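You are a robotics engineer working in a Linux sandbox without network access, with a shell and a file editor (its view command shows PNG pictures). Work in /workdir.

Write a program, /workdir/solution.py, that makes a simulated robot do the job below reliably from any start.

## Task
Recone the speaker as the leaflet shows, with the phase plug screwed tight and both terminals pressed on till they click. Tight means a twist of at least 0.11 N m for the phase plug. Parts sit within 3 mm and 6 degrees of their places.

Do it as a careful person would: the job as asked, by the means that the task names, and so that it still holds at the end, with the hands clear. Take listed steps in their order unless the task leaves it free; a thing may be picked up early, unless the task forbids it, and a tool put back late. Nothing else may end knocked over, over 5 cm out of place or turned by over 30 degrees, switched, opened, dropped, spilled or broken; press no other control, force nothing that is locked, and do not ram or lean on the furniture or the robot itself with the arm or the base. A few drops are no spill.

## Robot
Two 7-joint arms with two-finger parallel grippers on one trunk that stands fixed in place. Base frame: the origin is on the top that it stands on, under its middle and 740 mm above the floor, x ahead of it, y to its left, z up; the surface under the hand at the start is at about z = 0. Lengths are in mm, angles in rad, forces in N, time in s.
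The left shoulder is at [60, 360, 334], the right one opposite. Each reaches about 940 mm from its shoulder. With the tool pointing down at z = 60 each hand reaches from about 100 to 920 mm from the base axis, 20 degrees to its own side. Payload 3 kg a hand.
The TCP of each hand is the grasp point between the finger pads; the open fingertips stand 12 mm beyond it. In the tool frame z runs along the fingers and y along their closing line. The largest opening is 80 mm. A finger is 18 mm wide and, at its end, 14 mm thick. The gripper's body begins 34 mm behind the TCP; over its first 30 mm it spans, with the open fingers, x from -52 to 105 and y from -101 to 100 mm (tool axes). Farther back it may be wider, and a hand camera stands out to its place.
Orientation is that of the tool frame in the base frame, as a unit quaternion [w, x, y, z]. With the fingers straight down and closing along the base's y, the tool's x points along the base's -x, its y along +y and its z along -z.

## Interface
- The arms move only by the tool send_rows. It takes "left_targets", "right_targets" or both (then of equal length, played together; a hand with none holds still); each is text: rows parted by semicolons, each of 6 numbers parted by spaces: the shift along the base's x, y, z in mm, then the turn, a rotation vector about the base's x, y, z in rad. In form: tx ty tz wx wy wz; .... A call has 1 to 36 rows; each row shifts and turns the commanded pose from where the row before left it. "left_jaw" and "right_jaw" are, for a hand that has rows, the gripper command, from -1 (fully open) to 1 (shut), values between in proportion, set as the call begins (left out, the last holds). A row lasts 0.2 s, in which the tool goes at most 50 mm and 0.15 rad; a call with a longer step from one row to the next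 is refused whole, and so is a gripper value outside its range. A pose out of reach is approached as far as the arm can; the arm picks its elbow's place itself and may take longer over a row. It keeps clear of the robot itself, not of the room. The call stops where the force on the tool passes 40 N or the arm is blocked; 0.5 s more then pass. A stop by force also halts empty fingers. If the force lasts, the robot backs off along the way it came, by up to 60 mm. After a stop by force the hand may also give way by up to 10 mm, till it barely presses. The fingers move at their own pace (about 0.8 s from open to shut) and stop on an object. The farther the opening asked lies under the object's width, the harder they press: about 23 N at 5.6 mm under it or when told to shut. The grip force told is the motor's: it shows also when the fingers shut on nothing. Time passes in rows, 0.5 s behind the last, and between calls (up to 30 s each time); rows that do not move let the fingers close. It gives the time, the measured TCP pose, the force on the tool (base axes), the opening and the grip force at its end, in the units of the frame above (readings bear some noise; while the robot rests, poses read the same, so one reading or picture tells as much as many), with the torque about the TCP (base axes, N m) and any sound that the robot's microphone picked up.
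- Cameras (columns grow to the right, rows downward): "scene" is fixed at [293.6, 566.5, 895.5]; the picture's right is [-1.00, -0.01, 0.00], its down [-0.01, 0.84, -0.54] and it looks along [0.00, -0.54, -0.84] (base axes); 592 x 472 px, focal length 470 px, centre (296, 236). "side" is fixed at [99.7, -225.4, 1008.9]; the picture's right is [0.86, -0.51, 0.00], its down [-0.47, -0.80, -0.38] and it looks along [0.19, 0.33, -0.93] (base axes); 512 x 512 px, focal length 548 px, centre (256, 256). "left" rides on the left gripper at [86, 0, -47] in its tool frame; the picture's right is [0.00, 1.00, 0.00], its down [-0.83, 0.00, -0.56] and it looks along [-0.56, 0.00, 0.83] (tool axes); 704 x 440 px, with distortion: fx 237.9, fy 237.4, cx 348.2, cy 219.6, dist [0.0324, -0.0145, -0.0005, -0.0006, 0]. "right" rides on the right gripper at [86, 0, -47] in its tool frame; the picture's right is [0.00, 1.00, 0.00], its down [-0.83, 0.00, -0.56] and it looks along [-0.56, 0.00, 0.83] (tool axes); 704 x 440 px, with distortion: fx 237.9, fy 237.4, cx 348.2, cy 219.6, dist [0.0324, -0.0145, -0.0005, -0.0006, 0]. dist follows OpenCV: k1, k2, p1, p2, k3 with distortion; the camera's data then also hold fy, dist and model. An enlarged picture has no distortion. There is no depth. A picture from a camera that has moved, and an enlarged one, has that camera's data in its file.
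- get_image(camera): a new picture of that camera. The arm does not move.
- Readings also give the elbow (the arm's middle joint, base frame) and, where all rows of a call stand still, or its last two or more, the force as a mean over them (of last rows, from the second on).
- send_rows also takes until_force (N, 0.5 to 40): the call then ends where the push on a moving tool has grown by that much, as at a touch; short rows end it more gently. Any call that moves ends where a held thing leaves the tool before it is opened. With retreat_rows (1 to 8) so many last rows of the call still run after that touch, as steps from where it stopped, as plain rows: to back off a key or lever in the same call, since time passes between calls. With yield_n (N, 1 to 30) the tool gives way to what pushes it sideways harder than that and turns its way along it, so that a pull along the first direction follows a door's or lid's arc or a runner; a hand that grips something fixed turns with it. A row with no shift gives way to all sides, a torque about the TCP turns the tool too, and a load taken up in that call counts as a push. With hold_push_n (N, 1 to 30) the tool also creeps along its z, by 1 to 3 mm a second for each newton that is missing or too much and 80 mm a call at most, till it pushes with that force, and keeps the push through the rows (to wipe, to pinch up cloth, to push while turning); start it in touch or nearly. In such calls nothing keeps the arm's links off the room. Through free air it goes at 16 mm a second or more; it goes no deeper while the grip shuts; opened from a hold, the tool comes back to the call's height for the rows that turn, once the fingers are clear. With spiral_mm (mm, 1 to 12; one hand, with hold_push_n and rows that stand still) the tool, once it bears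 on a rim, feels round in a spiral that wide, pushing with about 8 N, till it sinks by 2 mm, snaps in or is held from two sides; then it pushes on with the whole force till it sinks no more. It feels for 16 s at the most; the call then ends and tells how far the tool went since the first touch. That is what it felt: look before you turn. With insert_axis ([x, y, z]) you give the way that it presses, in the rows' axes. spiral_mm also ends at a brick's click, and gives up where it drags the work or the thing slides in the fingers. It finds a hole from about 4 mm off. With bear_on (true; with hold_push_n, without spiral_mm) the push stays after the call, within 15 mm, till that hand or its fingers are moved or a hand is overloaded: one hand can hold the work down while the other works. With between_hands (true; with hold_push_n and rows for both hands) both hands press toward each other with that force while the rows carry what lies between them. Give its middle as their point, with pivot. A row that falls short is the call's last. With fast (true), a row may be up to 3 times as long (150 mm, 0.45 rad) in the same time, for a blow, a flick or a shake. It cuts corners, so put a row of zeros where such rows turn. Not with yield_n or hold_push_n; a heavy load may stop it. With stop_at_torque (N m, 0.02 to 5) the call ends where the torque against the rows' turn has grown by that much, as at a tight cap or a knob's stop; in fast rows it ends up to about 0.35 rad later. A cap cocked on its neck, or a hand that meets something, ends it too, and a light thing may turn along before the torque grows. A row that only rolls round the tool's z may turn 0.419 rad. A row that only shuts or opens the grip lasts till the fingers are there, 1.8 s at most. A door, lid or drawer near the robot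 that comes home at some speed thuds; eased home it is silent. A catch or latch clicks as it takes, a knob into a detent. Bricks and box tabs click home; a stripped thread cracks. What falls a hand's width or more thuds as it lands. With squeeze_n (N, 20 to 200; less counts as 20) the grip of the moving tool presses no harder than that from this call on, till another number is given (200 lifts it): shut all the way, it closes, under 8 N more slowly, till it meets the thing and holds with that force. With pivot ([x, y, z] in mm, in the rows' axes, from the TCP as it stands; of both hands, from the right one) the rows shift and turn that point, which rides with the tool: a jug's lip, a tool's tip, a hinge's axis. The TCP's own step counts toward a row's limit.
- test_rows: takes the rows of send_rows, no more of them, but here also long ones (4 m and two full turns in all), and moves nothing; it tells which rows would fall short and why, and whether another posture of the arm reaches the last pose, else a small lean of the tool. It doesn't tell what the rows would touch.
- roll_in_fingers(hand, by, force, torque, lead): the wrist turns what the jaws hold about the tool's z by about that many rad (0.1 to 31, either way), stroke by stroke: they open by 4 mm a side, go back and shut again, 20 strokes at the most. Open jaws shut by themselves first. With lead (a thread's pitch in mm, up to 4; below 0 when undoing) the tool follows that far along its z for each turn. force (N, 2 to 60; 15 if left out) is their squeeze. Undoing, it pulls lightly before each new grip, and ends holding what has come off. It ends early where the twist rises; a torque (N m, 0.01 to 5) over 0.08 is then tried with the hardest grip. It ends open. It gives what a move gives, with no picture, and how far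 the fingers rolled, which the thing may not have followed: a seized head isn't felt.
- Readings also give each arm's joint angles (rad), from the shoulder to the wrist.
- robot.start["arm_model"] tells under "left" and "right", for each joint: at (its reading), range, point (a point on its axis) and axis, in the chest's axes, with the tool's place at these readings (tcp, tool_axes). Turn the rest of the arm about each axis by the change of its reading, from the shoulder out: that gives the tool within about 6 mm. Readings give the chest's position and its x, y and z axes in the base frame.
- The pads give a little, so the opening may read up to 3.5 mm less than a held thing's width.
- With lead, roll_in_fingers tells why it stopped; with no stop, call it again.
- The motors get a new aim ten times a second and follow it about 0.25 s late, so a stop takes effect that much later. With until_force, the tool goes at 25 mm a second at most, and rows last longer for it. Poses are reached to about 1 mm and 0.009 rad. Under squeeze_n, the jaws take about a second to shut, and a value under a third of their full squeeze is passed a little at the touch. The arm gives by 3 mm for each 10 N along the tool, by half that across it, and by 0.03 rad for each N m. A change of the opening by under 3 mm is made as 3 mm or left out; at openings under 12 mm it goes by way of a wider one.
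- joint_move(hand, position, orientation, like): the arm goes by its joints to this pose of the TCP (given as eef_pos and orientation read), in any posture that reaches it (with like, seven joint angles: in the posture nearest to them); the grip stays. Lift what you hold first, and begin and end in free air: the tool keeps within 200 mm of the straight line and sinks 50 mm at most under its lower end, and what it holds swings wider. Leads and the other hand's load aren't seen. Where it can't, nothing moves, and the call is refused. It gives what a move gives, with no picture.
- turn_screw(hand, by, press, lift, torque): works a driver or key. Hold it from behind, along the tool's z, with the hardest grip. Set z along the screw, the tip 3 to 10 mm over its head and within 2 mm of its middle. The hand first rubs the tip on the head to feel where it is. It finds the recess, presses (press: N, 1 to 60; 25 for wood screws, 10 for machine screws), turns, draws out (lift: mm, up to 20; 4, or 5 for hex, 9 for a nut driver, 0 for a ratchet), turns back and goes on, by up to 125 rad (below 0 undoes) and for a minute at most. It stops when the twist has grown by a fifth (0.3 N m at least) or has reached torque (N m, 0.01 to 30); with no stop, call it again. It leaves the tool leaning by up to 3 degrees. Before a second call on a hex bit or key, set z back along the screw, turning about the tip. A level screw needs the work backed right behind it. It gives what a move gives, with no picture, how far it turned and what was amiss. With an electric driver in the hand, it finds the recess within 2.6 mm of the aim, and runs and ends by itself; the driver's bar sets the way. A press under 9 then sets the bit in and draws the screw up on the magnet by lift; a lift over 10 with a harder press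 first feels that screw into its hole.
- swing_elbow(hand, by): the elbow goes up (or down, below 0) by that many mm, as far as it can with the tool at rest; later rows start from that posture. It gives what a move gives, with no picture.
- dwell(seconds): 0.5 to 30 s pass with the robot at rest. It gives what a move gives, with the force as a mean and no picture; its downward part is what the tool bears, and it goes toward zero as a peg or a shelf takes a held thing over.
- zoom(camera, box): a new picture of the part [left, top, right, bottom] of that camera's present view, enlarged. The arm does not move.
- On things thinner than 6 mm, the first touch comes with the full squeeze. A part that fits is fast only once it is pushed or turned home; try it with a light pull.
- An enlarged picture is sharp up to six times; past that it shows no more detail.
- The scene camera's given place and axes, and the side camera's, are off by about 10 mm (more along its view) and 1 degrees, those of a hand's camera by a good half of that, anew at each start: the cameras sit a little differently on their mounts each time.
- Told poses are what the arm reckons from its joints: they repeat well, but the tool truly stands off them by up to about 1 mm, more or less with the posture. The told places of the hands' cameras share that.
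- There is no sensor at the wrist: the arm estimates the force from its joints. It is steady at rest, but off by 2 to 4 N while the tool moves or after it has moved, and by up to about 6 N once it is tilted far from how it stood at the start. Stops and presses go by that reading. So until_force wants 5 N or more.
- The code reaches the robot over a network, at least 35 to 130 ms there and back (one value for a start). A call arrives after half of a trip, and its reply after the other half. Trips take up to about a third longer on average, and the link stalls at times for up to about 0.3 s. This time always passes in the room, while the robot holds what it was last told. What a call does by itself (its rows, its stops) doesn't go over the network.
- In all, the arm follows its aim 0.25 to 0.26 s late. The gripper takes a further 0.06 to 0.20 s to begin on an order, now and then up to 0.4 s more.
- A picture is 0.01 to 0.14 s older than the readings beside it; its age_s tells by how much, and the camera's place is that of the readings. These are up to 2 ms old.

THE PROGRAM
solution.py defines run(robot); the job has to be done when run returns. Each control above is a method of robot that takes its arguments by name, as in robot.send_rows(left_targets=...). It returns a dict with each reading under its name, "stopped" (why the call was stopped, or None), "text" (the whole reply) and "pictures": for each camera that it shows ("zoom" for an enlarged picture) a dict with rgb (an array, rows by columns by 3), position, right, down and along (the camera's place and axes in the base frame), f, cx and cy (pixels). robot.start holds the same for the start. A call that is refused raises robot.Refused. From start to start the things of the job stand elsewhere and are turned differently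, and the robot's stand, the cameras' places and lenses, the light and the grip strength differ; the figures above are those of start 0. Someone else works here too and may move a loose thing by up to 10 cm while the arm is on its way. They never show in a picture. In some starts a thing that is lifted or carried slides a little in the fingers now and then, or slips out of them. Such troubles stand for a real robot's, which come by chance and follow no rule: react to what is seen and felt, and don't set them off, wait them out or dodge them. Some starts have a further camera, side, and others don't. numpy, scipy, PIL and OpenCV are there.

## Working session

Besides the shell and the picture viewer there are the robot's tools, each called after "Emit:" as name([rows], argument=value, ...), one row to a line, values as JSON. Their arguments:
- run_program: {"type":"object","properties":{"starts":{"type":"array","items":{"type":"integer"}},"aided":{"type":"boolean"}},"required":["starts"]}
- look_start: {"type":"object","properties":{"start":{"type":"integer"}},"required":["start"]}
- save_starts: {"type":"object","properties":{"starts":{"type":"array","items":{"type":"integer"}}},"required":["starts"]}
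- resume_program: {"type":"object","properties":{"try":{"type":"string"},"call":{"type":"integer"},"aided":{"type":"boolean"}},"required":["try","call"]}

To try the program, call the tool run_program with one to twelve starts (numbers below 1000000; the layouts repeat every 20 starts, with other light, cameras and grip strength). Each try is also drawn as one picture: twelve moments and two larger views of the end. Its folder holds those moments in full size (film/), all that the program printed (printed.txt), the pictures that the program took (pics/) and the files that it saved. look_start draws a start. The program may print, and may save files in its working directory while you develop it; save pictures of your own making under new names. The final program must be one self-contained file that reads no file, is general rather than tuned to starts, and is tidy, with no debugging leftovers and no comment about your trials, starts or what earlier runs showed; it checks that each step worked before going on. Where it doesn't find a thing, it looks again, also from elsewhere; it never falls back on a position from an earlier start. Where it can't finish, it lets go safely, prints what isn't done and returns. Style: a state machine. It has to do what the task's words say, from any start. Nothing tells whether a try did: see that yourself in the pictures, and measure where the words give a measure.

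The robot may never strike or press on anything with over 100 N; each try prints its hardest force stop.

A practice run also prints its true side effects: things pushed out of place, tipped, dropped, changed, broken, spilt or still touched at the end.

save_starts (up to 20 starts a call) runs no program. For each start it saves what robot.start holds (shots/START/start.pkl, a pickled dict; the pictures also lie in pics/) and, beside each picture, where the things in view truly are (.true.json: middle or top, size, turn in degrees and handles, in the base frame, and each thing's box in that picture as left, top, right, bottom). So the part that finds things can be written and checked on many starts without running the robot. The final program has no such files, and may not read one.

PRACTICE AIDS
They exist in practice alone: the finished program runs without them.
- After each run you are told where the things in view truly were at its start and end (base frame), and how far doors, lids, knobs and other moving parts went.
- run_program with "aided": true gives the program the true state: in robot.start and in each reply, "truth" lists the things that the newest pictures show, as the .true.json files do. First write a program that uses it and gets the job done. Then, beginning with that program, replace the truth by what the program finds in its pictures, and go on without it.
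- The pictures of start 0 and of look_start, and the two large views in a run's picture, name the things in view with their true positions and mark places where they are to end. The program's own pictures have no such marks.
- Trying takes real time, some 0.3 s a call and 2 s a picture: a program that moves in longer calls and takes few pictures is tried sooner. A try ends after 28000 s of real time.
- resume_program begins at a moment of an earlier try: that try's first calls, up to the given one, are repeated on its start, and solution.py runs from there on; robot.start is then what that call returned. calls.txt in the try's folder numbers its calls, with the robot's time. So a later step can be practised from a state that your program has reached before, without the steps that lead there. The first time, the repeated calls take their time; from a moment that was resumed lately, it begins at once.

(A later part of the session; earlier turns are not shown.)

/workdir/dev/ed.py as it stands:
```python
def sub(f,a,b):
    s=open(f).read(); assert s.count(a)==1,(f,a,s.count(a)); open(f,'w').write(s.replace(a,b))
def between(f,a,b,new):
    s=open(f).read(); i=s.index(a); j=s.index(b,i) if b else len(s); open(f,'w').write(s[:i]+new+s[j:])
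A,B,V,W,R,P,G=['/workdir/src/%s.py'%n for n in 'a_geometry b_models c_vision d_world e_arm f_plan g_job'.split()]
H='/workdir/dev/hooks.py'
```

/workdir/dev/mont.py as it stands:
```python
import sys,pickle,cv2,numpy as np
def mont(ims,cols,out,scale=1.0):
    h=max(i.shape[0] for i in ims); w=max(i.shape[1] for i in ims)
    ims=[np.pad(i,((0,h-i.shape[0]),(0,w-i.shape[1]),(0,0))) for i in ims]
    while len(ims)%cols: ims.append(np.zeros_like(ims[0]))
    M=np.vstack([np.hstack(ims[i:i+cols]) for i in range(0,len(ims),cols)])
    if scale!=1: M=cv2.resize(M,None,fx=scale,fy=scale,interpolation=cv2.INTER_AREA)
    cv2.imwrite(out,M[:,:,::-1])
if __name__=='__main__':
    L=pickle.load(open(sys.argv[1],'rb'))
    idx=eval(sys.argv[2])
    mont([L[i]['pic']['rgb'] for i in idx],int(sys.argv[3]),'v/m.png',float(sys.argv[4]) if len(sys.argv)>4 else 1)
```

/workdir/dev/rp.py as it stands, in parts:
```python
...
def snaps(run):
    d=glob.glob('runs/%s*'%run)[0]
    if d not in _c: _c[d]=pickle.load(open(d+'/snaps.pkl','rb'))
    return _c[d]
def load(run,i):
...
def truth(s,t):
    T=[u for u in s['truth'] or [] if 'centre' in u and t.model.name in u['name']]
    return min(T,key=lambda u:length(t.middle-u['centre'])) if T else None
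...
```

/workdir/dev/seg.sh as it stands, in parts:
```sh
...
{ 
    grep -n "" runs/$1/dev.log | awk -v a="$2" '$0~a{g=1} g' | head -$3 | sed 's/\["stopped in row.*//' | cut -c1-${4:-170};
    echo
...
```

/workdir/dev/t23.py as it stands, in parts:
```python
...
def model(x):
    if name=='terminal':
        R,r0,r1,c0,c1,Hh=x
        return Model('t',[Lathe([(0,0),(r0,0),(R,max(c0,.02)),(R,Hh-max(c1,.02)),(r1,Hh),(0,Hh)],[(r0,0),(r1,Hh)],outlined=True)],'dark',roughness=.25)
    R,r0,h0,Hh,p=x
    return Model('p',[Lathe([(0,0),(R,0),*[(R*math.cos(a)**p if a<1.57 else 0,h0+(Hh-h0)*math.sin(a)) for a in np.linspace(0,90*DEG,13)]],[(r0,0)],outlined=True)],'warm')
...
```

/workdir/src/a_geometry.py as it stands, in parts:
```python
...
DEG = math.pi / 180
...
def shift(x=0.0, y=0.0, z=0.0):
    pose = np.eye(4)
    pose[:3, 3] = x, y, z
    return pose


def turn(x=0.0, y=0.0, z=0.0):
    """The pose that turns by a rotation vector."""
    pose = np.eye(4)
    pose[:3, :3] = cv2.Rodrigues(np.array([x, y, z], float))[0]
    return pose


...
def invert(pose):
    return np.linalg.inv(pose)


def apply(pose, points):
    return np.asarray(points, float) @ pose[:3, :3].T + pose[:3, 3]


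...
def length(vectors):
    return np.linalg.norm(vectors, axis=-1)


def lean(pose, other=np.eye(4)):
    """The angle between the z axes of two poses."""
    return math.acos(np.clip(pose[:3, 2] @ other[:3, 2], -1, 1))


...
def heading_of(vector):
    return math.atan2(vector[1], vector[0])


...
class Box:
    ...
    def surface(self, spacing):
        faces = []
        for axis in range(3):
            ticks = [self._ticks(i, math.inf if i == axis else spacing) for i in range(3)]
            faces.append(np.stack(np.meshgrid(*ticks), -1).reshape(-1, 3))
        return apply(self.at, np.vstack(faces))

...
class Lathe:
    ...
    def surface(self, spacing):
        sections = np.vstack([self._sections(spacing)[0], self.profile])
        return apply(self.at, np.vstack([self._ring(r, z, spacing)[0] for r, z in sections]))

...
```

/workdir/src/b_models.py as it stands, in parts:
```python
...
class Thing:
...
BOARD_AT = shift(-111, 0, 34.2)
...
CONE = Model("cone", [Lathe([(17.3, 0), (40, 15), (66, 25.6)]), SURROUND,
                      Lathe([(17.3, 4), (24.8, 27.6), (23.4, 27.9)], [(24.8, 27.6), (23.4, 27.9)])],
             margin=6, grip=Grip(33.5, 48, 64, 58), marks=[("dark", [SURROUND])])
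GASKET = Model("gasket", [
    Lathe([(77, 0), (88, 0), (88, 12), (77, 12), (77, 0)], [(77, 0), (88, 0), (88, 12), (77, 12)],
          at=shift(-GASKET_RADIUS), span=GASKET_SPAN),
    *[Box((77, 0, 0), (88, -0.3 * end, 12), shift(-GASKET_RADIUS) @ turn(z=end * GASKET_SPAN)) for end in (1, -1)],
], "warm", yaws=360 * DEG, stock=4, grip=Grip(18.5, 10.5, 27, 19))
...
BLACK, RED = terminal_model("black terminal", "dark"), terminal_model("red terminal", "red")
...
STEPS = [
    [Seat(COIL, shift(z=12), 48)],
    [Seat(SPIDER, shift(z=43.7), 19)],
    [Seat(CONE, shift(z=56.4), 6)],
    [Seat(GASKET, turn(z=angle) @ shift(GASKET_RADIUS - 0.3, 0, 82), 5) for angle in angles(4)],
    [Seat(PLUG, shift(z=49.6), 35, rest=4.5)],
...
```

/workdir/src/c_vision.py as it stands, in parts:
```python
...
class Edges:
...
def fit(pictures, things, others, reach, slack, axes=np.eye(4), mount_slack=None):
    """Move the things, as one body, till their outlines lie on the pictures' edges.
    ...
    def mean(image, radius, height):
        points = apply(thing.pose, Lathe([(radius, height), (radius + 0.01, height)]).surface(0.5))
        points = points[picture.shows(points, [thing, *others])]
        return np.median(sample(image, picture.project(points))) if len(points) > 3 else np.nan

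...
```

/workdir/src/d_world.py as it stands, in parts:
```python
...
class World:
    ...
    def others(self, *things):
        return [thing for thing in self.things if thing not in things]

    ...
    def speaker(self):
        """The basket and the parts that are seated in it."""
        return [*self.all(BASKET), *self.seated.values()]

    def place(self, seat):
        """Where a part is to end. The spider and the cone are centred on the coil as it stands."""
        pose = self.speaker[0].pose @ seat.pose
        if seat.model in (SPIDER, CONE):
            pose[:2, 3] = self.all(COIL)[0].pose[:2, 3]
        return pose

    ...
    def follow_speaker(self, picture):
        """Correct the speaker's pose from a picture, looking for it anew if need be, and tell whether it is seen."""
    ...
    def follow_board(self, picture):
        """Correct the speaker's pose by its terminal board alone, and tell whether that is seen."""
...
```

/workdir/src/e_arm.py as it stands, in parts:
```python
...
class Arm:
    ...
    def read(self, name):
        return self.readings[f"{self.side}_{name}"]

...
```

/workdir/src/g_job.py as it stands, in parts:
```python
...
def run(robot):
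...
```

View /workdir/v/m.png

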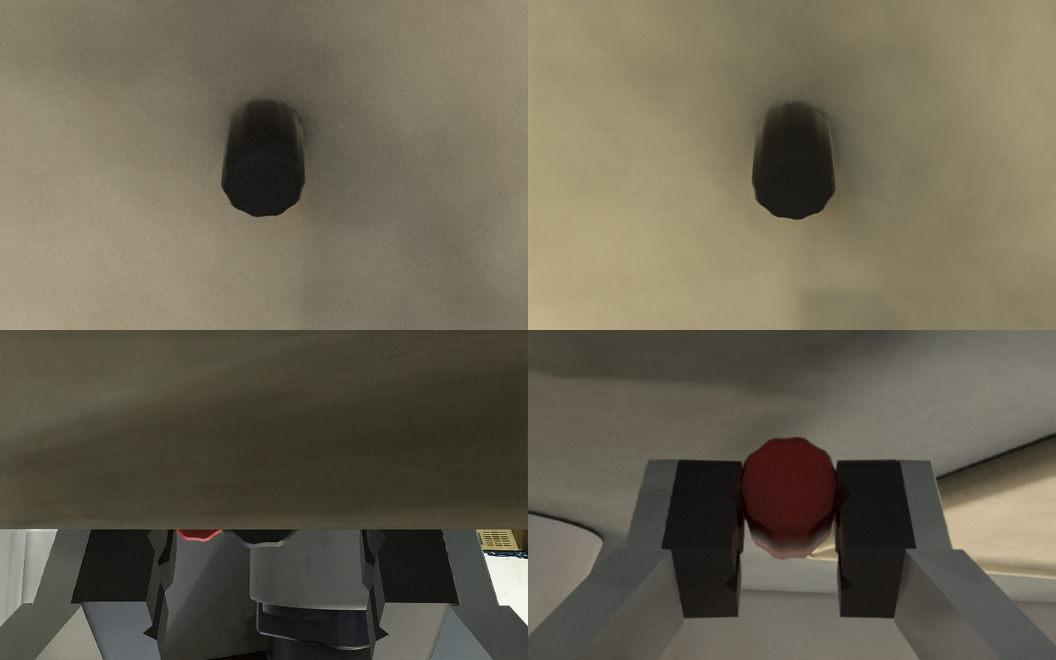

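```bash
cd /workdir; show(){ n=$(grep -n "$2" runs/$1/dev.log | head -1 | cut -d: -f1); echo "== $1"; sed -n "$((n-$3)),$((n+$4))p" runs/$1/dev.log | sed 's/\["stopped in row.*//' | cut -c1-${5:-140}; }; declare -f show > dev/show.sh; show 026_start205 "sees False gasket" 4 5; show 026_start210 "sees False gasket" 4 5;  show 026_start201 "speaker False" 6 2; show 026_start201 "left 17.9" 13 2; show 026_start205 "left 64.5" 13 0
```

```text
== 026_start205
PICK t=254 cpu=34 gasket S left w10 o27
    pic 43 l (402.1 -249.5 69.3 h-91 t0)
  sees True gasket[ 402.4 -247.    11.1] z[  0   0 100] q0.85 err[-0.7 -8.8  0.1] tilt0
    pic 44 l (402.0 -246.5 28.2 h-91 t-0)
  sees False gasket[ 402.4 -247.    11.1] z[  0   0 100] q0.85 err[53.3  0.2  0.1] tilt0
RELEASE t=257 cpu=34 gasket 
INSPECT t=259 cpu=34 gasket 
    pic 45 l (338.6 -233.8 122.6 h-60 t2)
    pic 46 l (338.6 -233.8 122.6 h-60 t2)
  pin True gasket[ 348.5 -247.3   11. ] z[  0   0 100] q0.85 err[-0.7 -0.1  0. ] tilt0
== 026_start210
PICK t=376 cpu=47 gasket S right w10 o27
    pic 65 r (434.8 -281.7 67.9 h62 t-0)
  sees True gasket[ 443.3 -241.1   10.9] z[  0   0 100] q0.88 err[ 6.1 -8.2 -0.1] tilt0
    pic 66 r (434.7 -280.0 28.8 h62 t-0)
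  sees False gasket[ 443.3 -241.1   10.9] z[  0   0 100] q0.88 err[ 29.1 -44.2  -0.1] tilt0
RELEASE t=379 cpu=47 gasket 
INSPECT t=381 cpu=47 gasket 
    pic 67 r (427.8 -247.5 121.2 h20 t2)
    pic 68 r (427.8 -247.5 121.2 h20 t2)
  pin True gasket[ 415.  -196.3   11. ] z[  0   0 100] q0.88 err[0.8 0.8 0. ] tilt0
== 026_start201
    pic 59 l (292.0 -240.2 76.8 h-90 t-0)
  hold True op 10.6 [-0.2  0.1 12.1] lean 0.4 gasket[ 292.1 -240.4   64.7] z[ -1   0 100] q0.79 err[ 0.9 -1.6 -0.4] tilt0
CARRY t=320 cpu=42 gasket 
ALIGN t=329 cpu=43 gasket 
    pic 60 l (356.8 -17.4 120.3 h180 t-0)
  hold True op 10.6 [-0.1 -0.  12.1] lean 0.1 gasket[356.6 -17.2 108.2] z[  0   0 100] q0.70 err[ 0.5 -0.  -0.8] tilt1
  speaker False [357.9  63.9   0.3] yaw 0.40 q0.60
SET_DOWN t=329 cpu=44 gasket 
    pic 61 l (289.5 -239.1 52.4 h-91 t-1)
== 026_start201
CARRY t=408 cpu=51 gasket 
ALIGN t=419 cpu=51 gasket 
    pic 75 r (287.2 106.3 120.9 h-119 t-0)
  hold True op 10.6 [-42.9   9.5  12.6] lean 0.5 gasket[274.8  64.1 108.5] z[  1  -1 100] q0.67 err[-2.  -1.9 -1.5] tilt0
  speaker True [355.5  64.3   0.1] yaw 0.05 q0.53
    pic 76 r (284.9 106.4 114.3 h-119 t-1)
  hold True op 10.6 [-42.4   9.8  12.6] lean 0.3 gasket[273.   64.4 102.2] z[  0   0 100] q0.64 err[-1.8 -1.6 -0.7] tilt1
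  speaker True [355.4  65.5   0.4] yaw 0.11 q0.53
  aligned [-0.4  0.3  0.2  3.7 -3.5  2.2]
INSERT t=423 cpu=53 gasket 
    ! send_rows (285.7 107.4 102.8 h-119 t-1) F [-0.4, -2.9, 1.8] op 10.6 stopped in row 4 (right hand): touch 
    ! send_rows (285.8 107.6 102.8 h-119 t-1) F [-1.0, -1.8, 1.2] op 10.6 stopped in row 2 (right hand): touch 
    ! send_rows (286.1 108.2 102.8 h-119 t-0) F [-1.1, -2.2, 0.9] op 10.6 stopped in row 2 (right hand): touch 
  left 17.9 F [-0.6, -0.8, -0.6] off [1.5 1.7] False
ALIGN t=432 cpu=53 gasket 
    pic 77 r (286.6 109.0 118.5 h-119 t-0)
== 026_start205
CARRY t=108 cpu=20 voice coil 
ALIGN t=113 cpu=21 voice coil 
    pic 19 r (356.2 65.3 124.1 h55 t-0)
  hold True op 31.7 [ 0.3 -0.5 22.6] lean 0.3 voice c[356.5  64.8 101.5] z[  0   0 100] q0.77 err[1.5 0.8 0.5] tilt0
  speaker True [358.1  65.6  -0.1] yaw -0.07 q0.72
    pic 20 r (358.4 65.6 116.2 h55 t-0)
  hold True op 31.7 [-0.2 -0.2 22.5] lean 0.2 voice c[358.6  65.7  93.7] z[  0   0 100] q0.75 err[1.6 0.7 0.7] tilt0
  speaker True [358.4  65.9   0.1] yaw -0.09 q0.73
  aligned [-0.2  1.  -0.8  4.2 -4.1  4. ]
INSERT t=117 cpu=22 voice coil 
    ! send_rows (358.0 65.2 61.8 h55 t0) F [-0.3, 0.4, 1.0] op 31.7 stopped in row 26 (right hand): touch 
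    ! send_rows (357.9 66.1 61.7 h55 t-0) F [-0.4, 1.2, 2.4] op 31.7 stopped in row 2 (right hand): touch 
    ! send_rows (358.1 66.3 61.7 h55 t-0) F [0.5, 1.0, 1.7] op 31.7 stopped in row 2 (right hand): touch 
  left 64.5 F [0.0, 0.6, -0.6] off [-0.6  0.7] False
```

```bash
cd /workdir; . dev/show.sh; show 026_start216 "sits False" 12 0 120 | grep -v "^ALIGN\|^INSERT\|^CHECK"; show 026_start218 "sits False" 12 0 120| grep -v "^ALIGN\|^INSERT\|^CHECK"; python3 dev/rp.py 026_start201 "[60,76]" 1 1.5 draw
```

```text
== 026_start216
  hold True op 10.2 [ 0.4  0.6 12.4] lean 0.2 gasket[306.1 147.3 110.2] z[  0   0 100] q0.81 err[ 0.2  0.1 -0.8] tilt0
  speaker True [306.9  64.7   0.1] yaw -0.04 q0.61
    pic 53 l (306.1 146.7 114.9 h-1 t-0)
  hold True op 10.2 [ 0.2  0.3 12.4] lean 0.3 gasket[306.  147.  102.5] z[  0   0 100] q0.82 err[ 0.  -0.2 -0.6] tilt0
  speaker True [307.1  64.6   0.1] yaw -0.02 q0.61
  aligned [-0.8  0.3  0.   3.4  2.5  2.9]
    ! send_rows (308.1 146.3 101.1 h-2 t0) F [-0.1, 0.8, 0.4] op 10.2 stopped in row 4 (left hand): touch 
  left 0.6 F [-0.1, 0.8, 0.4] off [ 0.9 -0.3] False
    pic 54 l (306.8 146.6 146.3 h-2 t0)
  speaker True [306.9  65.   -0. ] yaw -0.10 q0.62
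  sits False [-5.6  1.3  5.8] gasket[301.4 148.5  93.7] z[  6  -2 100] q0.56 err[-2.3  1.3  4.5] tilt7
== 026_start218
  speaker True [356.9  65.5  -0.2] yaw 0.20 q0.55
    pic 61 l (358.7 -16.1 114.8 h-180 t-0)
  hold True op 10.6 [-0.5  0.3 12.8] lean 0.5 gasket[358.1 -16.4 102. ] z[  0   1 100] q0.77 err[ 0.1  0.8 -1. ] tilt0
  speaker True [357.1  65.4  -0.3] yaw 0.20 q0.50
  aligned [-0.7  0.1 -0.1 -1.   3.1  0.5]
    ! send_rows (358.7 -16.6 103.1 h-180 t-0) F [-0.7, -1.7, -1.3] op 10.2 stopped in row 4 (left hand): touch 
    ! send_rows (358.7 -16.7 101.2 h-180 t-1) F [0.1, -1.8, -0.3] op 10.2 stopped in row 3 (left hand): touch 
  left 0.7 F [0.1, -1.8, -0.3] off [ 0.8 -0.1] False
    pic 62 l (358.1 -15.8 145.5 h-180 t-0)
  speaker True [356.8  65.6  -0. ] yaw 0.17 q0.54
  sits False [ 3.1 -1.4 -0.1] gasket[360.1 -18.   87.9] z[  0   0 100] q0.53 err[ 4.9  0.2 -1.1] tilt8
```

View /workdir/v/m.png

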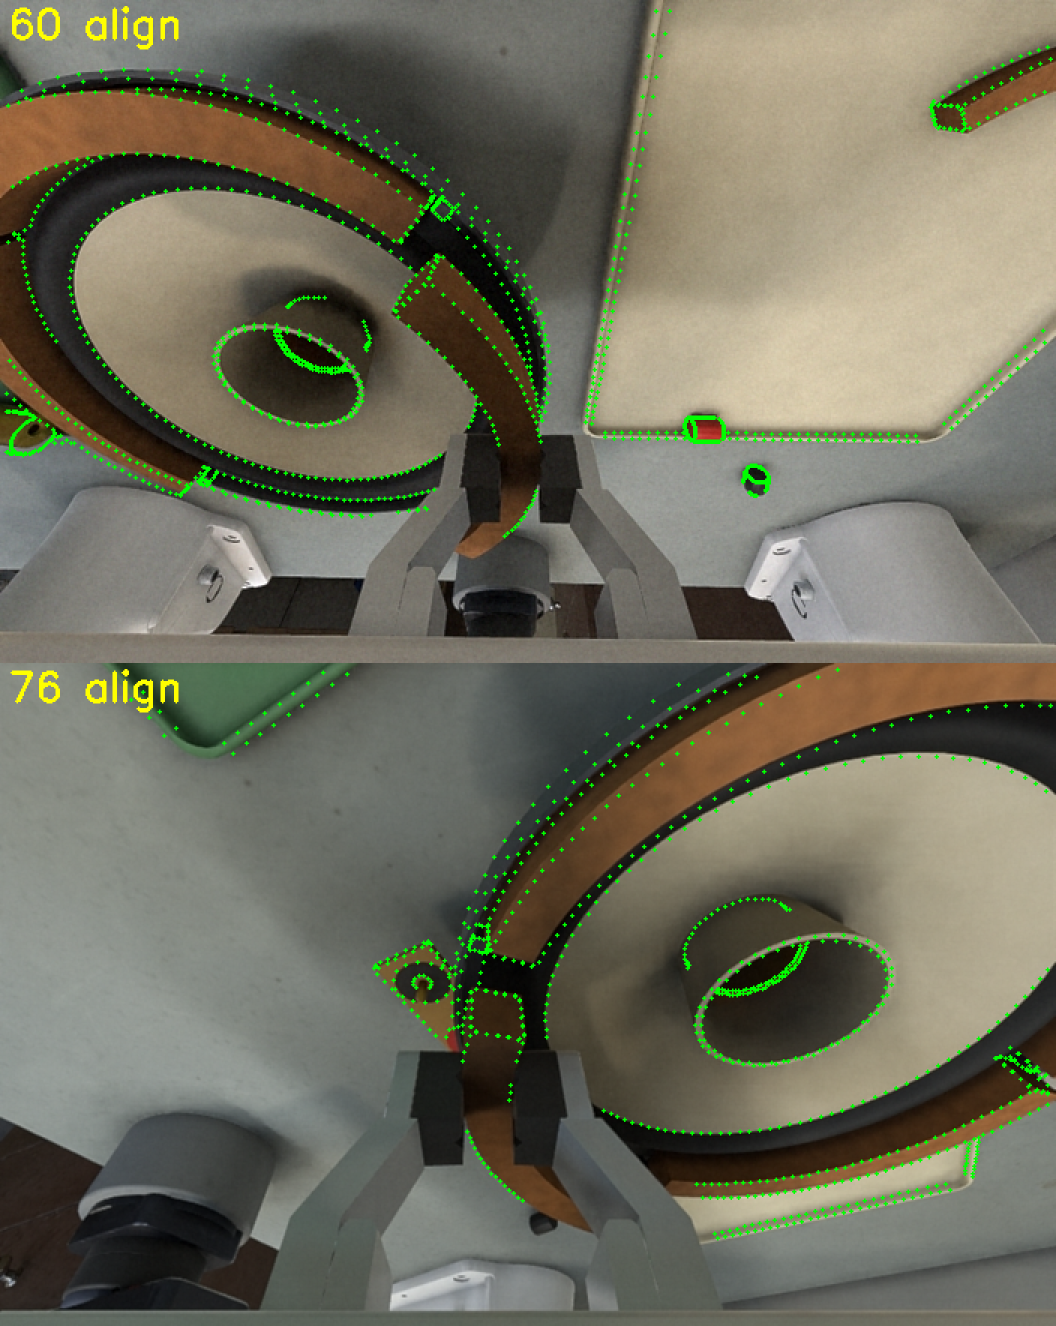

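```bash
cd /workdir; sed -n '/def truth/,/^def /p;/def desc/,/^def /p' dev/rp.py | head -20; cat > dev/t_gask.py <<'EOF'
exec(open('dev/rp.py').read().split("if __name__")[0])
import glob,os,sys
from multiprocessing import Pool
def tr(s,thing):
    T=[t for t in s['truth'] or [] if 'centre' in t and thing.model.name in t['name']]
    if not T: return None,None
    c=apply(thing.pose,(thing.model.surface.min(0)+thing.model.surface.max(0))/2); t=min(T,key=lambda t:length(c-t['centre']))
    return c-t['centre'],t.get('tilt')
def job(run):
    out=[]; S=snaps(run)
    lay=int(run.split('start')[1])%20
    B=np.array([307 if lay in(11,16) else 357,65,0.])
    for i,s in enumerate(S):
        if s['state']!='align': continue
        pic,w,part,_=load(run,i)
        if part.model is CONE: continue
        tool=s['tool']; others=w.others(part)
        res=[]
        for slack in ([2,.5,.2,.02,.003,.04],[2,.5,.7,.02,.003,.04],[3,.5,2,.02,.003,.04],[3,.5,2,.02,.03,.04]):
            t=Thing(part.model,part.pose); fit([pic],[t],others,3.5,slack,tool); res.append(t)
        if part.model in (BLACK,RED): w.follow_board(pic); off=BOARD_AT[:3,3]
        else: w.follow_speaker(pic); off=np.zeros(3)
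        b=w.speaker[0].pose
        if part.model is GASKET: off=(part.middle-B)*(1,1,0)
        es=apply(b,off)-(B+off)
        row=[]
        for t in res:
            e,_=tr(s,t)
            if e is None: break
            row.append((e-es)@tool[:3,:3])
        else: out.append((part.model.name,s['side'],np.array(row),[t.quality for t in res]))
    return out
if __name__=='__main__':
    runs=[os.path.basename(d) for d in sorted(glob.glob('runs/02[4-6]*')) if not d.endswith(('213','219'))]
    R=sum(Pool(8).map(job,runs),[])
    np.set_printoptions(precision=2,suppress=True)
    for n in sorted({r[0] for r in R}):
        a=np.array([r[2] for r in R if r[0]==n]); print(n,len(a),'q',np.mean([r[3] for r in R if r[0]==n],0))
        print('  mean x',a.mean(0)[:,0],'sd x',a.std(0)[:,0],'| mean z',a.mean(0)[:,2],'sd z',a.std(0)[:,2],'| y %.2f %.2f'%(a.mean(0)[0,1],a.std(0)[0,1]))
EOF
nproc; OMP_NUM_THREADS=1 OPENBLAS_NUM_THREADS=1 python3 dev/t_gask.py
```

```text
def desc(t): return '%s%s z%s q%.2f'%(t.model.name[:7],t.middle.round(1),np.round(t.pose[:3,2]*100).astype(int),t.quality)
def truth(s,t):
def truth(s,t):
    T=[u for u in s['truth'] or [] if 'centre' in u and t.model.name in u['name']]
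    return min(T,key=lambda u:length(t.middle-u['centre'])) if T else None
if __name__=='__main__':
    ims=[]
    for i in eval(sys.argv[2]):
        pic,w,part,s=load(sys.argv[1],i)
        im=draw(pic,w.things[3:]) if len(sys.argv)>5 else pic.rgb.astype(np.uint8)
        cv2.putText(im,'%d %s'%(i,s['state']),(5,25),0,0.9,(255,255,0),2); ims.append(im)
    mont(ims,int(sys.argv[3]),'v/m.png',float(sys.argv[4]))
2
black terminal 42 q [0.47 0.48 0.48 0.48]
  mean x [-3.   -2.75 -2.17 -2.08] sd x [6.38 6.32 6.58 6.61] | mean z [0.92 0.77 0.46 0.41] sd z [0.44 0.42 0.87 0.85] | y 2.73 13.67
gasket 165 q [0.75 0.76 0.76 0.77]
  mean x [0.65 0.82 0.98 1.05] sd x [10.2  10.18 10.16 10.19] | mean z [ 0.26  0.05 -0.09 -0.08] sd z [0.62 0.53 0.54 0.55] | y 1.38 11.85
phase plug 36 q [0.82 0.83 0.83 0.85]
  mean x [-4.11 -4.04 -4.01 -4.53] sd x [16.12 16.11 16.11 16.27] | mean z [-0.   -0.09 -0.14  0.07] sd z [0.54 0.42 0.43 0.48] | y -0.66 2.48
red terminal 34 q [0.76 0.78 0.78 0.78]
  mean x [-4.   -3.61 -3.46 -3.46] sd x [10.89 10.73 10.7  10.69] | mean z [0.61 0.36 0.27 0.27] sd z [0.45 0.38 0.36 0.36] | y 2.78 12.93
spider 40 q [0.73 0.74 0.74 0.74]
  mean x [0.18 0.24 0.24 0.25] sd x [1.31 1.3  1.3  1.3 ] | mean z [-0.25 -0.32 -0.33 -0.33] sd z [0.35 0.31 0.31 0.31] | y 3.41 15.36
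voice coil 42 q [0.71 0.74 0.74 0.74]
  mean x [-3.   -3.15 -3.18 -3.18] sd x [14.81 14.75 14.74 14.74] | mean z [-0.4  -0.18 -0.16 -0.15] sd z [0.88 0.32 0.3  0.3 ] | y -0.72 2.62
```

```bash
cd /workdir; python3 - <<'EOF'
exec(open('dev/ed.py').read())
f='dev/t_gask.py'
sub(f,"""    B=np.array([307 if lay in(11,16) else 357,65,0.])
""","""    c=[t['centre'] for s in S[:8] for t in s['truth'] if 'basket' in t['name']][0]; B=np.array([c[0]+16.8,c[1],0.])
""")
sub(f,"a=np.array([r[2] for r in R if r[0]==n]);","a=np.array([r[2] for r in R if r[0]==n]); a=a[abs(a).max((1,2))<6];")
EOF
OMP_NUM_THREADS=1 OPENBLAS_NUM_THREADS=1 python3 dev/t_gask.py
```

```text
black terminal 41 q [0.47 0.48 0.48 0.48]
  mean x [-1.37 -1.11 -0.72 -0.63] sd x [0.73 0.54 1.12 1.21] | mean z [0.91 0.75 0.54 0.49] sd z [0.44 0.41 0.67 0.67] | y -0.34 0.52
gasket 165 q [0.75 0.76 0.76 0.77]
  mean x [-0.23 -0.06  0.1   0.17] sd x [1.1  1.08 1.04 1.05] | mean z [ 0.27  0.05 -0.09 -0.08] sd z [0.59 0.5  0.52 0.52] | y -0.11 0.52
phase plug 36 q [0.82 0.83 0.83 0.85]
  mean x [-0.12 -0.06 -0.03 -0.55] sd x [0.83 0.81 0.84 0.85] | mean z [-0.01 -0.1  -0.15  0.06] sd z [0.54 0.42 0.43 0.47] | y 0.15 0.74
red terminal 34 q [0.76 0.78 0.78 0.78]
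  mean x [-1.13 -0.74 -0.59 -0.59] sd x [0.5  0.39 0.39 0.39] | mean z [0.59 0.35 0.25 0.25] sd z [0.46 0.39 0.37 0.38] | y -0.41 0.70
spider 40 q [0.73 0.74 0.74 0.74]
  mean x [0.   0.05 0.06 0.07] sd x [0.33 0.34 0.34 0.33] | mean z [-0.23 -0.29 -0.3  -0.31] sd z [0.32 0.29 0.29 0.29] | y 0.01 0.34
voice coil 42 q [0.71 0.74 0.74 0.74]
  mean x [0.43 0.28 0.25 0.25] sd x [0.64 0.34 0.34 0.34] | mean z [-0.41 -0.19 -0.17 -0.16] sd z [0.88 0.31 0.29 0.29] | y 0.02 0.29
```

```bash
cd /workdir; cat > dev/t_sits.py <<'EOF'
exec(open('dev/rp.py').read().split("if __name__")[0])
import glob,os,sys
from multiprocessing import Pool
def job(run):
    out=[]; S=snaps(run)
    for i,s in enumerate(S):
        cur=[t for t in s['things'] if t[4]]
        if s['state'] not in('check','inspect') or not cur or cur[0][0]!='gasket' or cur[0][1][2,3]<60: continue
        if s['state']=='inspect' and S[i-1]['state']!='inspect': continue
        pic,w,part,_=load(run,i)
        w.follow_speaker(pic)
        seat=min(STEPS[3],key=lambda x:length((w.place(x)-part.pose)[:3,3])); place=w.place(seat)
        others=w.others(part); T=truth(s,part)
        lv=Thing(GASKET,place); fit([pic],[lv],others,3,[2,2,.3,0,0,.03])
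        L=[]
        for pose in (place,*(place@shift(z=.8)@turn(x=e*1.7*DEG,y=6*DEG) for e in(1,-1))):
            t=Thing(GASKET,pose); fit([pic],[t],others,3,[2,2,1,.04,.06,.03]); L.append(t)
        b=max(L,key=lambda t:t.quality)
        off=lambda t:length(t.middle-Thing(GASKET,place).middle)
        out.append((T['tilt'],run[4:],i,s['state'][:3],round(lv.quality,2),round(off(lv),1),[round(t.quality,2) for t in L],round(lean(b.pose)/DEG,1),round(off(b),1)))
    return out
if __name__=='__main__':
    runs=[os.path.basename(d) for d in sorted(glob.glob('runs/02[4-6]*')) if not d.endswith(('213','219'))]
    R=sum(Pool(2).map(job,runs),[])
    for r in sorted(R,key=lambda r:-r[0]):
        if r[0]>=2 or r[7]>2 or r[5]>1.8 or r[4]<.55: print(*r)
    g=[r for r in R if r[0]<2]
    print(len(g),'level q',np.percentile([r[4] for r in g],[0,10,50]),'gain',np.percentile([max(r[6])-r[4] for r in g],[50,90,100]),'lean',np.percentile([r[7] for r in g],[50,90,100]))
EOF
OMP_NUM_THREADS=1 OPENBLAS_NUM_THREADS=1 python3 dev/t_sits.py
```

```text
8 start218 62 che 0.59 3.0 [np.float64(0.78), np.float64(0.78), np.float64(0.79)] 7.0 2.9
8 start218 64 ins 0.5 2.9 [np.float64(0.88), np.float64(0.89), np.float64(0.73)] 7.2 2.9
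7 start216 54 che 0.37 0.3 [np.float64(0.64), np.float64(0.75), np.float64(0.75)] 6.9 4.1
7 start216 56 ins 0.52 3.1 [np.float64(0.77), np.float64(0.63), np.float64(0.78)] 6.1 3.8
6 start211 54 che 0.56 1.4 [np.float64(0.76), np.float64(0.76), np.float64(0.76)] 5.6 1.0
6 start211 56 ins 0.49 1.3 [np.float64(0.91), np.float64(0.9), np.float64(0.9)] 5.9 1.0
5 start208 62 che 0.56 1.1 [np.float64(0.74), np.float64(0.72), np.float64(0.72)] 3.7 0.5
5 start210 54 che 0.47 1.4 [np.float64(0.85), np.float64(0.86), np.float64(0.85)] 5.2 0.8
0 start211 62 che 0.66 0.8 [np.float64(0.68), np.float64(0.66), np.float64(0.67)] 2.9 1.6
0 start210 46 che 0.83 2.2 [np.float64(0.83), np.float64(0.83), np.float64(0.83)] 0.1 2.1
74 level q [0.6  0.65 0.74] gain [0.01 0.03 0.05] lean [0.4 0.9 2.9]
```

```bash
cd /workdir; cat > dev/t_gask2.py <<'EOF'
exec(open('dev/t_gask.py').read().split("def job")[0])
def job(run):
    out=[]; S=snaps(run)
    c=[t['centre'] for s in S[:8] for t in s['truth'] if 'basket' in t['name']][0]; B=np.array([c[0]+16.8,c[1],0.])
    for i,s in enumerate(S):
        cur=[t for t in s['things'] if t[4]]
        if s['state']!='align' or cur[0][0]!='gasket' or S[i-1]['state']!='align': continue
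        pic,w,part,_=load(run,i)
        tool=s['tool']; others=w.others(part)
        t=Thing(part.model,part.pose); fit([pic],[t],others,3.5,[2,.5,.7,.02,.003,.04],tool)
        y0=heading_of(w.speaker[0].pose[:3,0]); w.follow_speaker(pic); b=w.speaker[0].pose
        rad=(part.middle-B)*(1,1,0); rad/=length(rad); tan=np.cross((0,0,1),rad); sg=np.sign(tan@tool[:3,0])
        e,_=tr(s,t)
        out.append((sg*(e-(b[:3,3]-B))@tan, sg*82*heading_of(b[:3,0]), sg*82*y0, sg*e@tan, sg*(b[:3,3]-B)@tan, s['side']=='left', round(heading_of(rad)/DEG/90)%4,e[2],b[2,3]))
    return out
if __name__=='__main__':
    runs=[os.path.basename(d) for d in sorted(glob.glob('runs/02[4-6]*')) if not d.endswith(('213','219'))]
    R=np.array(sum(Pool(2).map(job,runs),[])); np.set_printoptions(precision=2,suppress=True)
    print('rel-centre, yaw, yaw before, e, centre, left, seat, ez, bz'); print(R.mean(0)); print(R.std(0))
    for k in range(4):
        for l in (0,1):
            a=R[(R[:,6]==k)&(R[:,5]==l)]
            if len(a)>1: print(k,l,len(a),a.mean(0)[[0,1,3,4,7,8]],a.std(0)[[0,1,3,4,7,8]],'total %.2f %.2f'%((a[:,0]-a[:,1]).mean(),(a[:,0]-a[:,1]).std()))
EOF
OMP_NUM_THREADS=1 OPENBLAS_NUM_THREADS=1 python3 dev/t_gask2.py; python3 - <<'EOF'
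import glob,re,numpy as np
A=[];O=[]
for f in glob.glob('/workdir/runs/02[4-6]*/dev.log'):
    L=open(f).read().split('\n')
    for i,l in enumerate(L):
        if l.startswith('INSERT') and 'gasket' in l:
            A.append([float(x) for x in re.findall(r'-?\d+\.\d*',L[i-1])][:3])
            m=next(x for x in L[i:] if x.startswith('  left')); O.append([float(x) for x in re.findall(r'-?\d+\.\d*',m.split('off')[1])])
print(np.std(A,0),np.std(O,0),len(A))
EOF
```

```text
rel-centre, yaw, yaw before, e, centre, left, seat, ez, bz
[-0.05  0.04  0.05 -0.31 -0.26  0.67  1.56 -0.    0.04]
[1.02 0.35 0.33 0.95 0.74 0.47 1.09 0.4  0.36]
0 1 18 [-0.24  0.04 -0.37 -0.13 -0.15  0.18] [0.94 0.1  1.   0.26 0.37 0.3 ] total -0.28 0.91
1 1 19 [-0.1  -0.08 -0.48 -0.38  0.09  0.07] [1.09 0.28 1.19 0.83 0.42 0.22] total -0.02 1.09
2 0 17 [-0.49  0.19 -0.61 -0.12  0.07  0.13] [1.45 0.53 0.95 0.99 0.44 0.41] total -0.68 1.40
2 1 8 [ 0.32  0.12 -0.09 -0.42  0.11 -0.27] [0.42 0.28 0.35 0.5  0.22 0.26] total 0.20 0.36
3 0 9 [ 0.33  0.19 -0.05 -0.38  0.01 -0.17] [0.41 0.21 0.8  0.74 0.37 0.18] total 0.14 0.45
3 1 12 [ 0.27 -0.12 -0.   -0.27 -0.09  0.07] [0.5  0.4  0.58 0.78 0.41 0.47] total 0.39 0.82
[0.41416221 0.4214169  0.42340789] [0.48719016 0.54250751] 82
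```

```bash
cd /workdir; python3 - <<'EOF'
exec(open('dev/ed.py').read())
f='dev/t_gask2.py'
sub(f,"e[2],b[2,3]))","e[2],b[2,3],int(run[:3]),int(run.split('start')[1]),i,apply(invert(tool),t.middle)[0],t.quality))")
between(f,"    print('rel-centre",None,"""    np.set_printoptions(linewidth=200)
    tot=R[:,0]-R[:,1]; o=np.argsort(-abs(tot)); print(np.sort(tot).round(1))
    print('total, rel-centre, yaw, e, centre, left, seat, ez, bz, run, start, pic, holdx, q'); print(np.c_[tot,R[:,[0,1,3,4,5,6,7,8,9,10,11,12,13]]][o[:12]])
""")
EOF
OMP_NUM_THREADS=1 OPENBLAS_NUM_THREADS=1 python3 dev/t_gask2.py
```

```text
[-4.4 -3.8 -3.  -2.9 -2.9 -2.  -1.9 -1.4 -1.2 -0.7 -0.7 -0.6 -0.5 -0.5 -0.5 -0.4 -0.4 -0.4 -0.4 -0.4 -0.3 -0.3 -0.3 -0.3 -0.3 -0.3 -0.3 -0.2 -0.2 -0.1 -0.1 -0.1 -0.  -0.  -0.  -0.  -0.  -0.   0.
  0.1  0.1  0.2  0.2  0.2  0.2  0.2  0.2  0.3  0.3  0.3  0.3  0.3  0.3  0.3  0.3  0.3  0.4  0.4  0.4  0.4  0.4  0.4  0.5  0.5  0.5  0.5  0.5  0.5  0.5  0.5  0.5  0.5  0.5  0.6  0.6  0.6  0.6  0.6
  0.8  0.9  1.   1.3  1.4  1.8  1.9]
total, rel-centre, yaw, e, centre, left, seat, ez, bz, run, start, pic, holdx, q
[[ -4.44  -4.17   0.27  -5.1   -0.93   1.     1.     0.2    0.05  24.     2.    56.    -0.1    0.68]
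 [ -3.82  -3.92  -0.09  -4.21  -0.3    1.     0.     0.03   0.06  26.   212.    45.     1.35   0.55]
 [ -3.    -2.39   0.61  -1.34   1.05   0.     2.    -0.29   0.5   26.   201.    80.   -41.51   0.68]
 [ -2.92  -2.24   0.68  -1.16   1.08   0.     2.    -0.5    0.4   26.   201.    81.   -41.65   0.69]
 [ -2.88  -2.33   0.55  -1.45   0.88   0.     2.    -0.61   0.5   26.   201.    79.   -41.69   0.67]
 [ -2.    -1.9    0.1   -1.34   0.56   0.     2.    -0.22   0.51  26.   201.    77.   -41.6    0.66]
 [  1.94   1.14  -0.8    0.34  -0.8    1.     3.     0.61   0.83  25.   211.    53.    -0.5    0.76]
 [ -1.93  -1.64   0.29  -0.86   0.77   0.     2.    -0.28   0.62  26.   201.    78.   -41.8    0.64]
 [  1.85   1.4   -0.45  -0.48  -1.88   1.     3.    -0.34  -0.08  26.   210.    61.    -0.75   0.81]
 [ -1.42  -1.58  -0.16  -1.07   0.51   0.     2.    -0.21   0.41  26.   201.    76.   -41.75   0.66]
 [  1.37   1.67   0.3    1.56  -0.11   0.     2.     0.85  -0.08  25.   205.    69.   -37.12   0.65]
 [  1.26   0.57  -0.68  -0.41  -0.98   1.     3.     0.11   0.57  26.   208.    61.    -0.3    0.79]]
```

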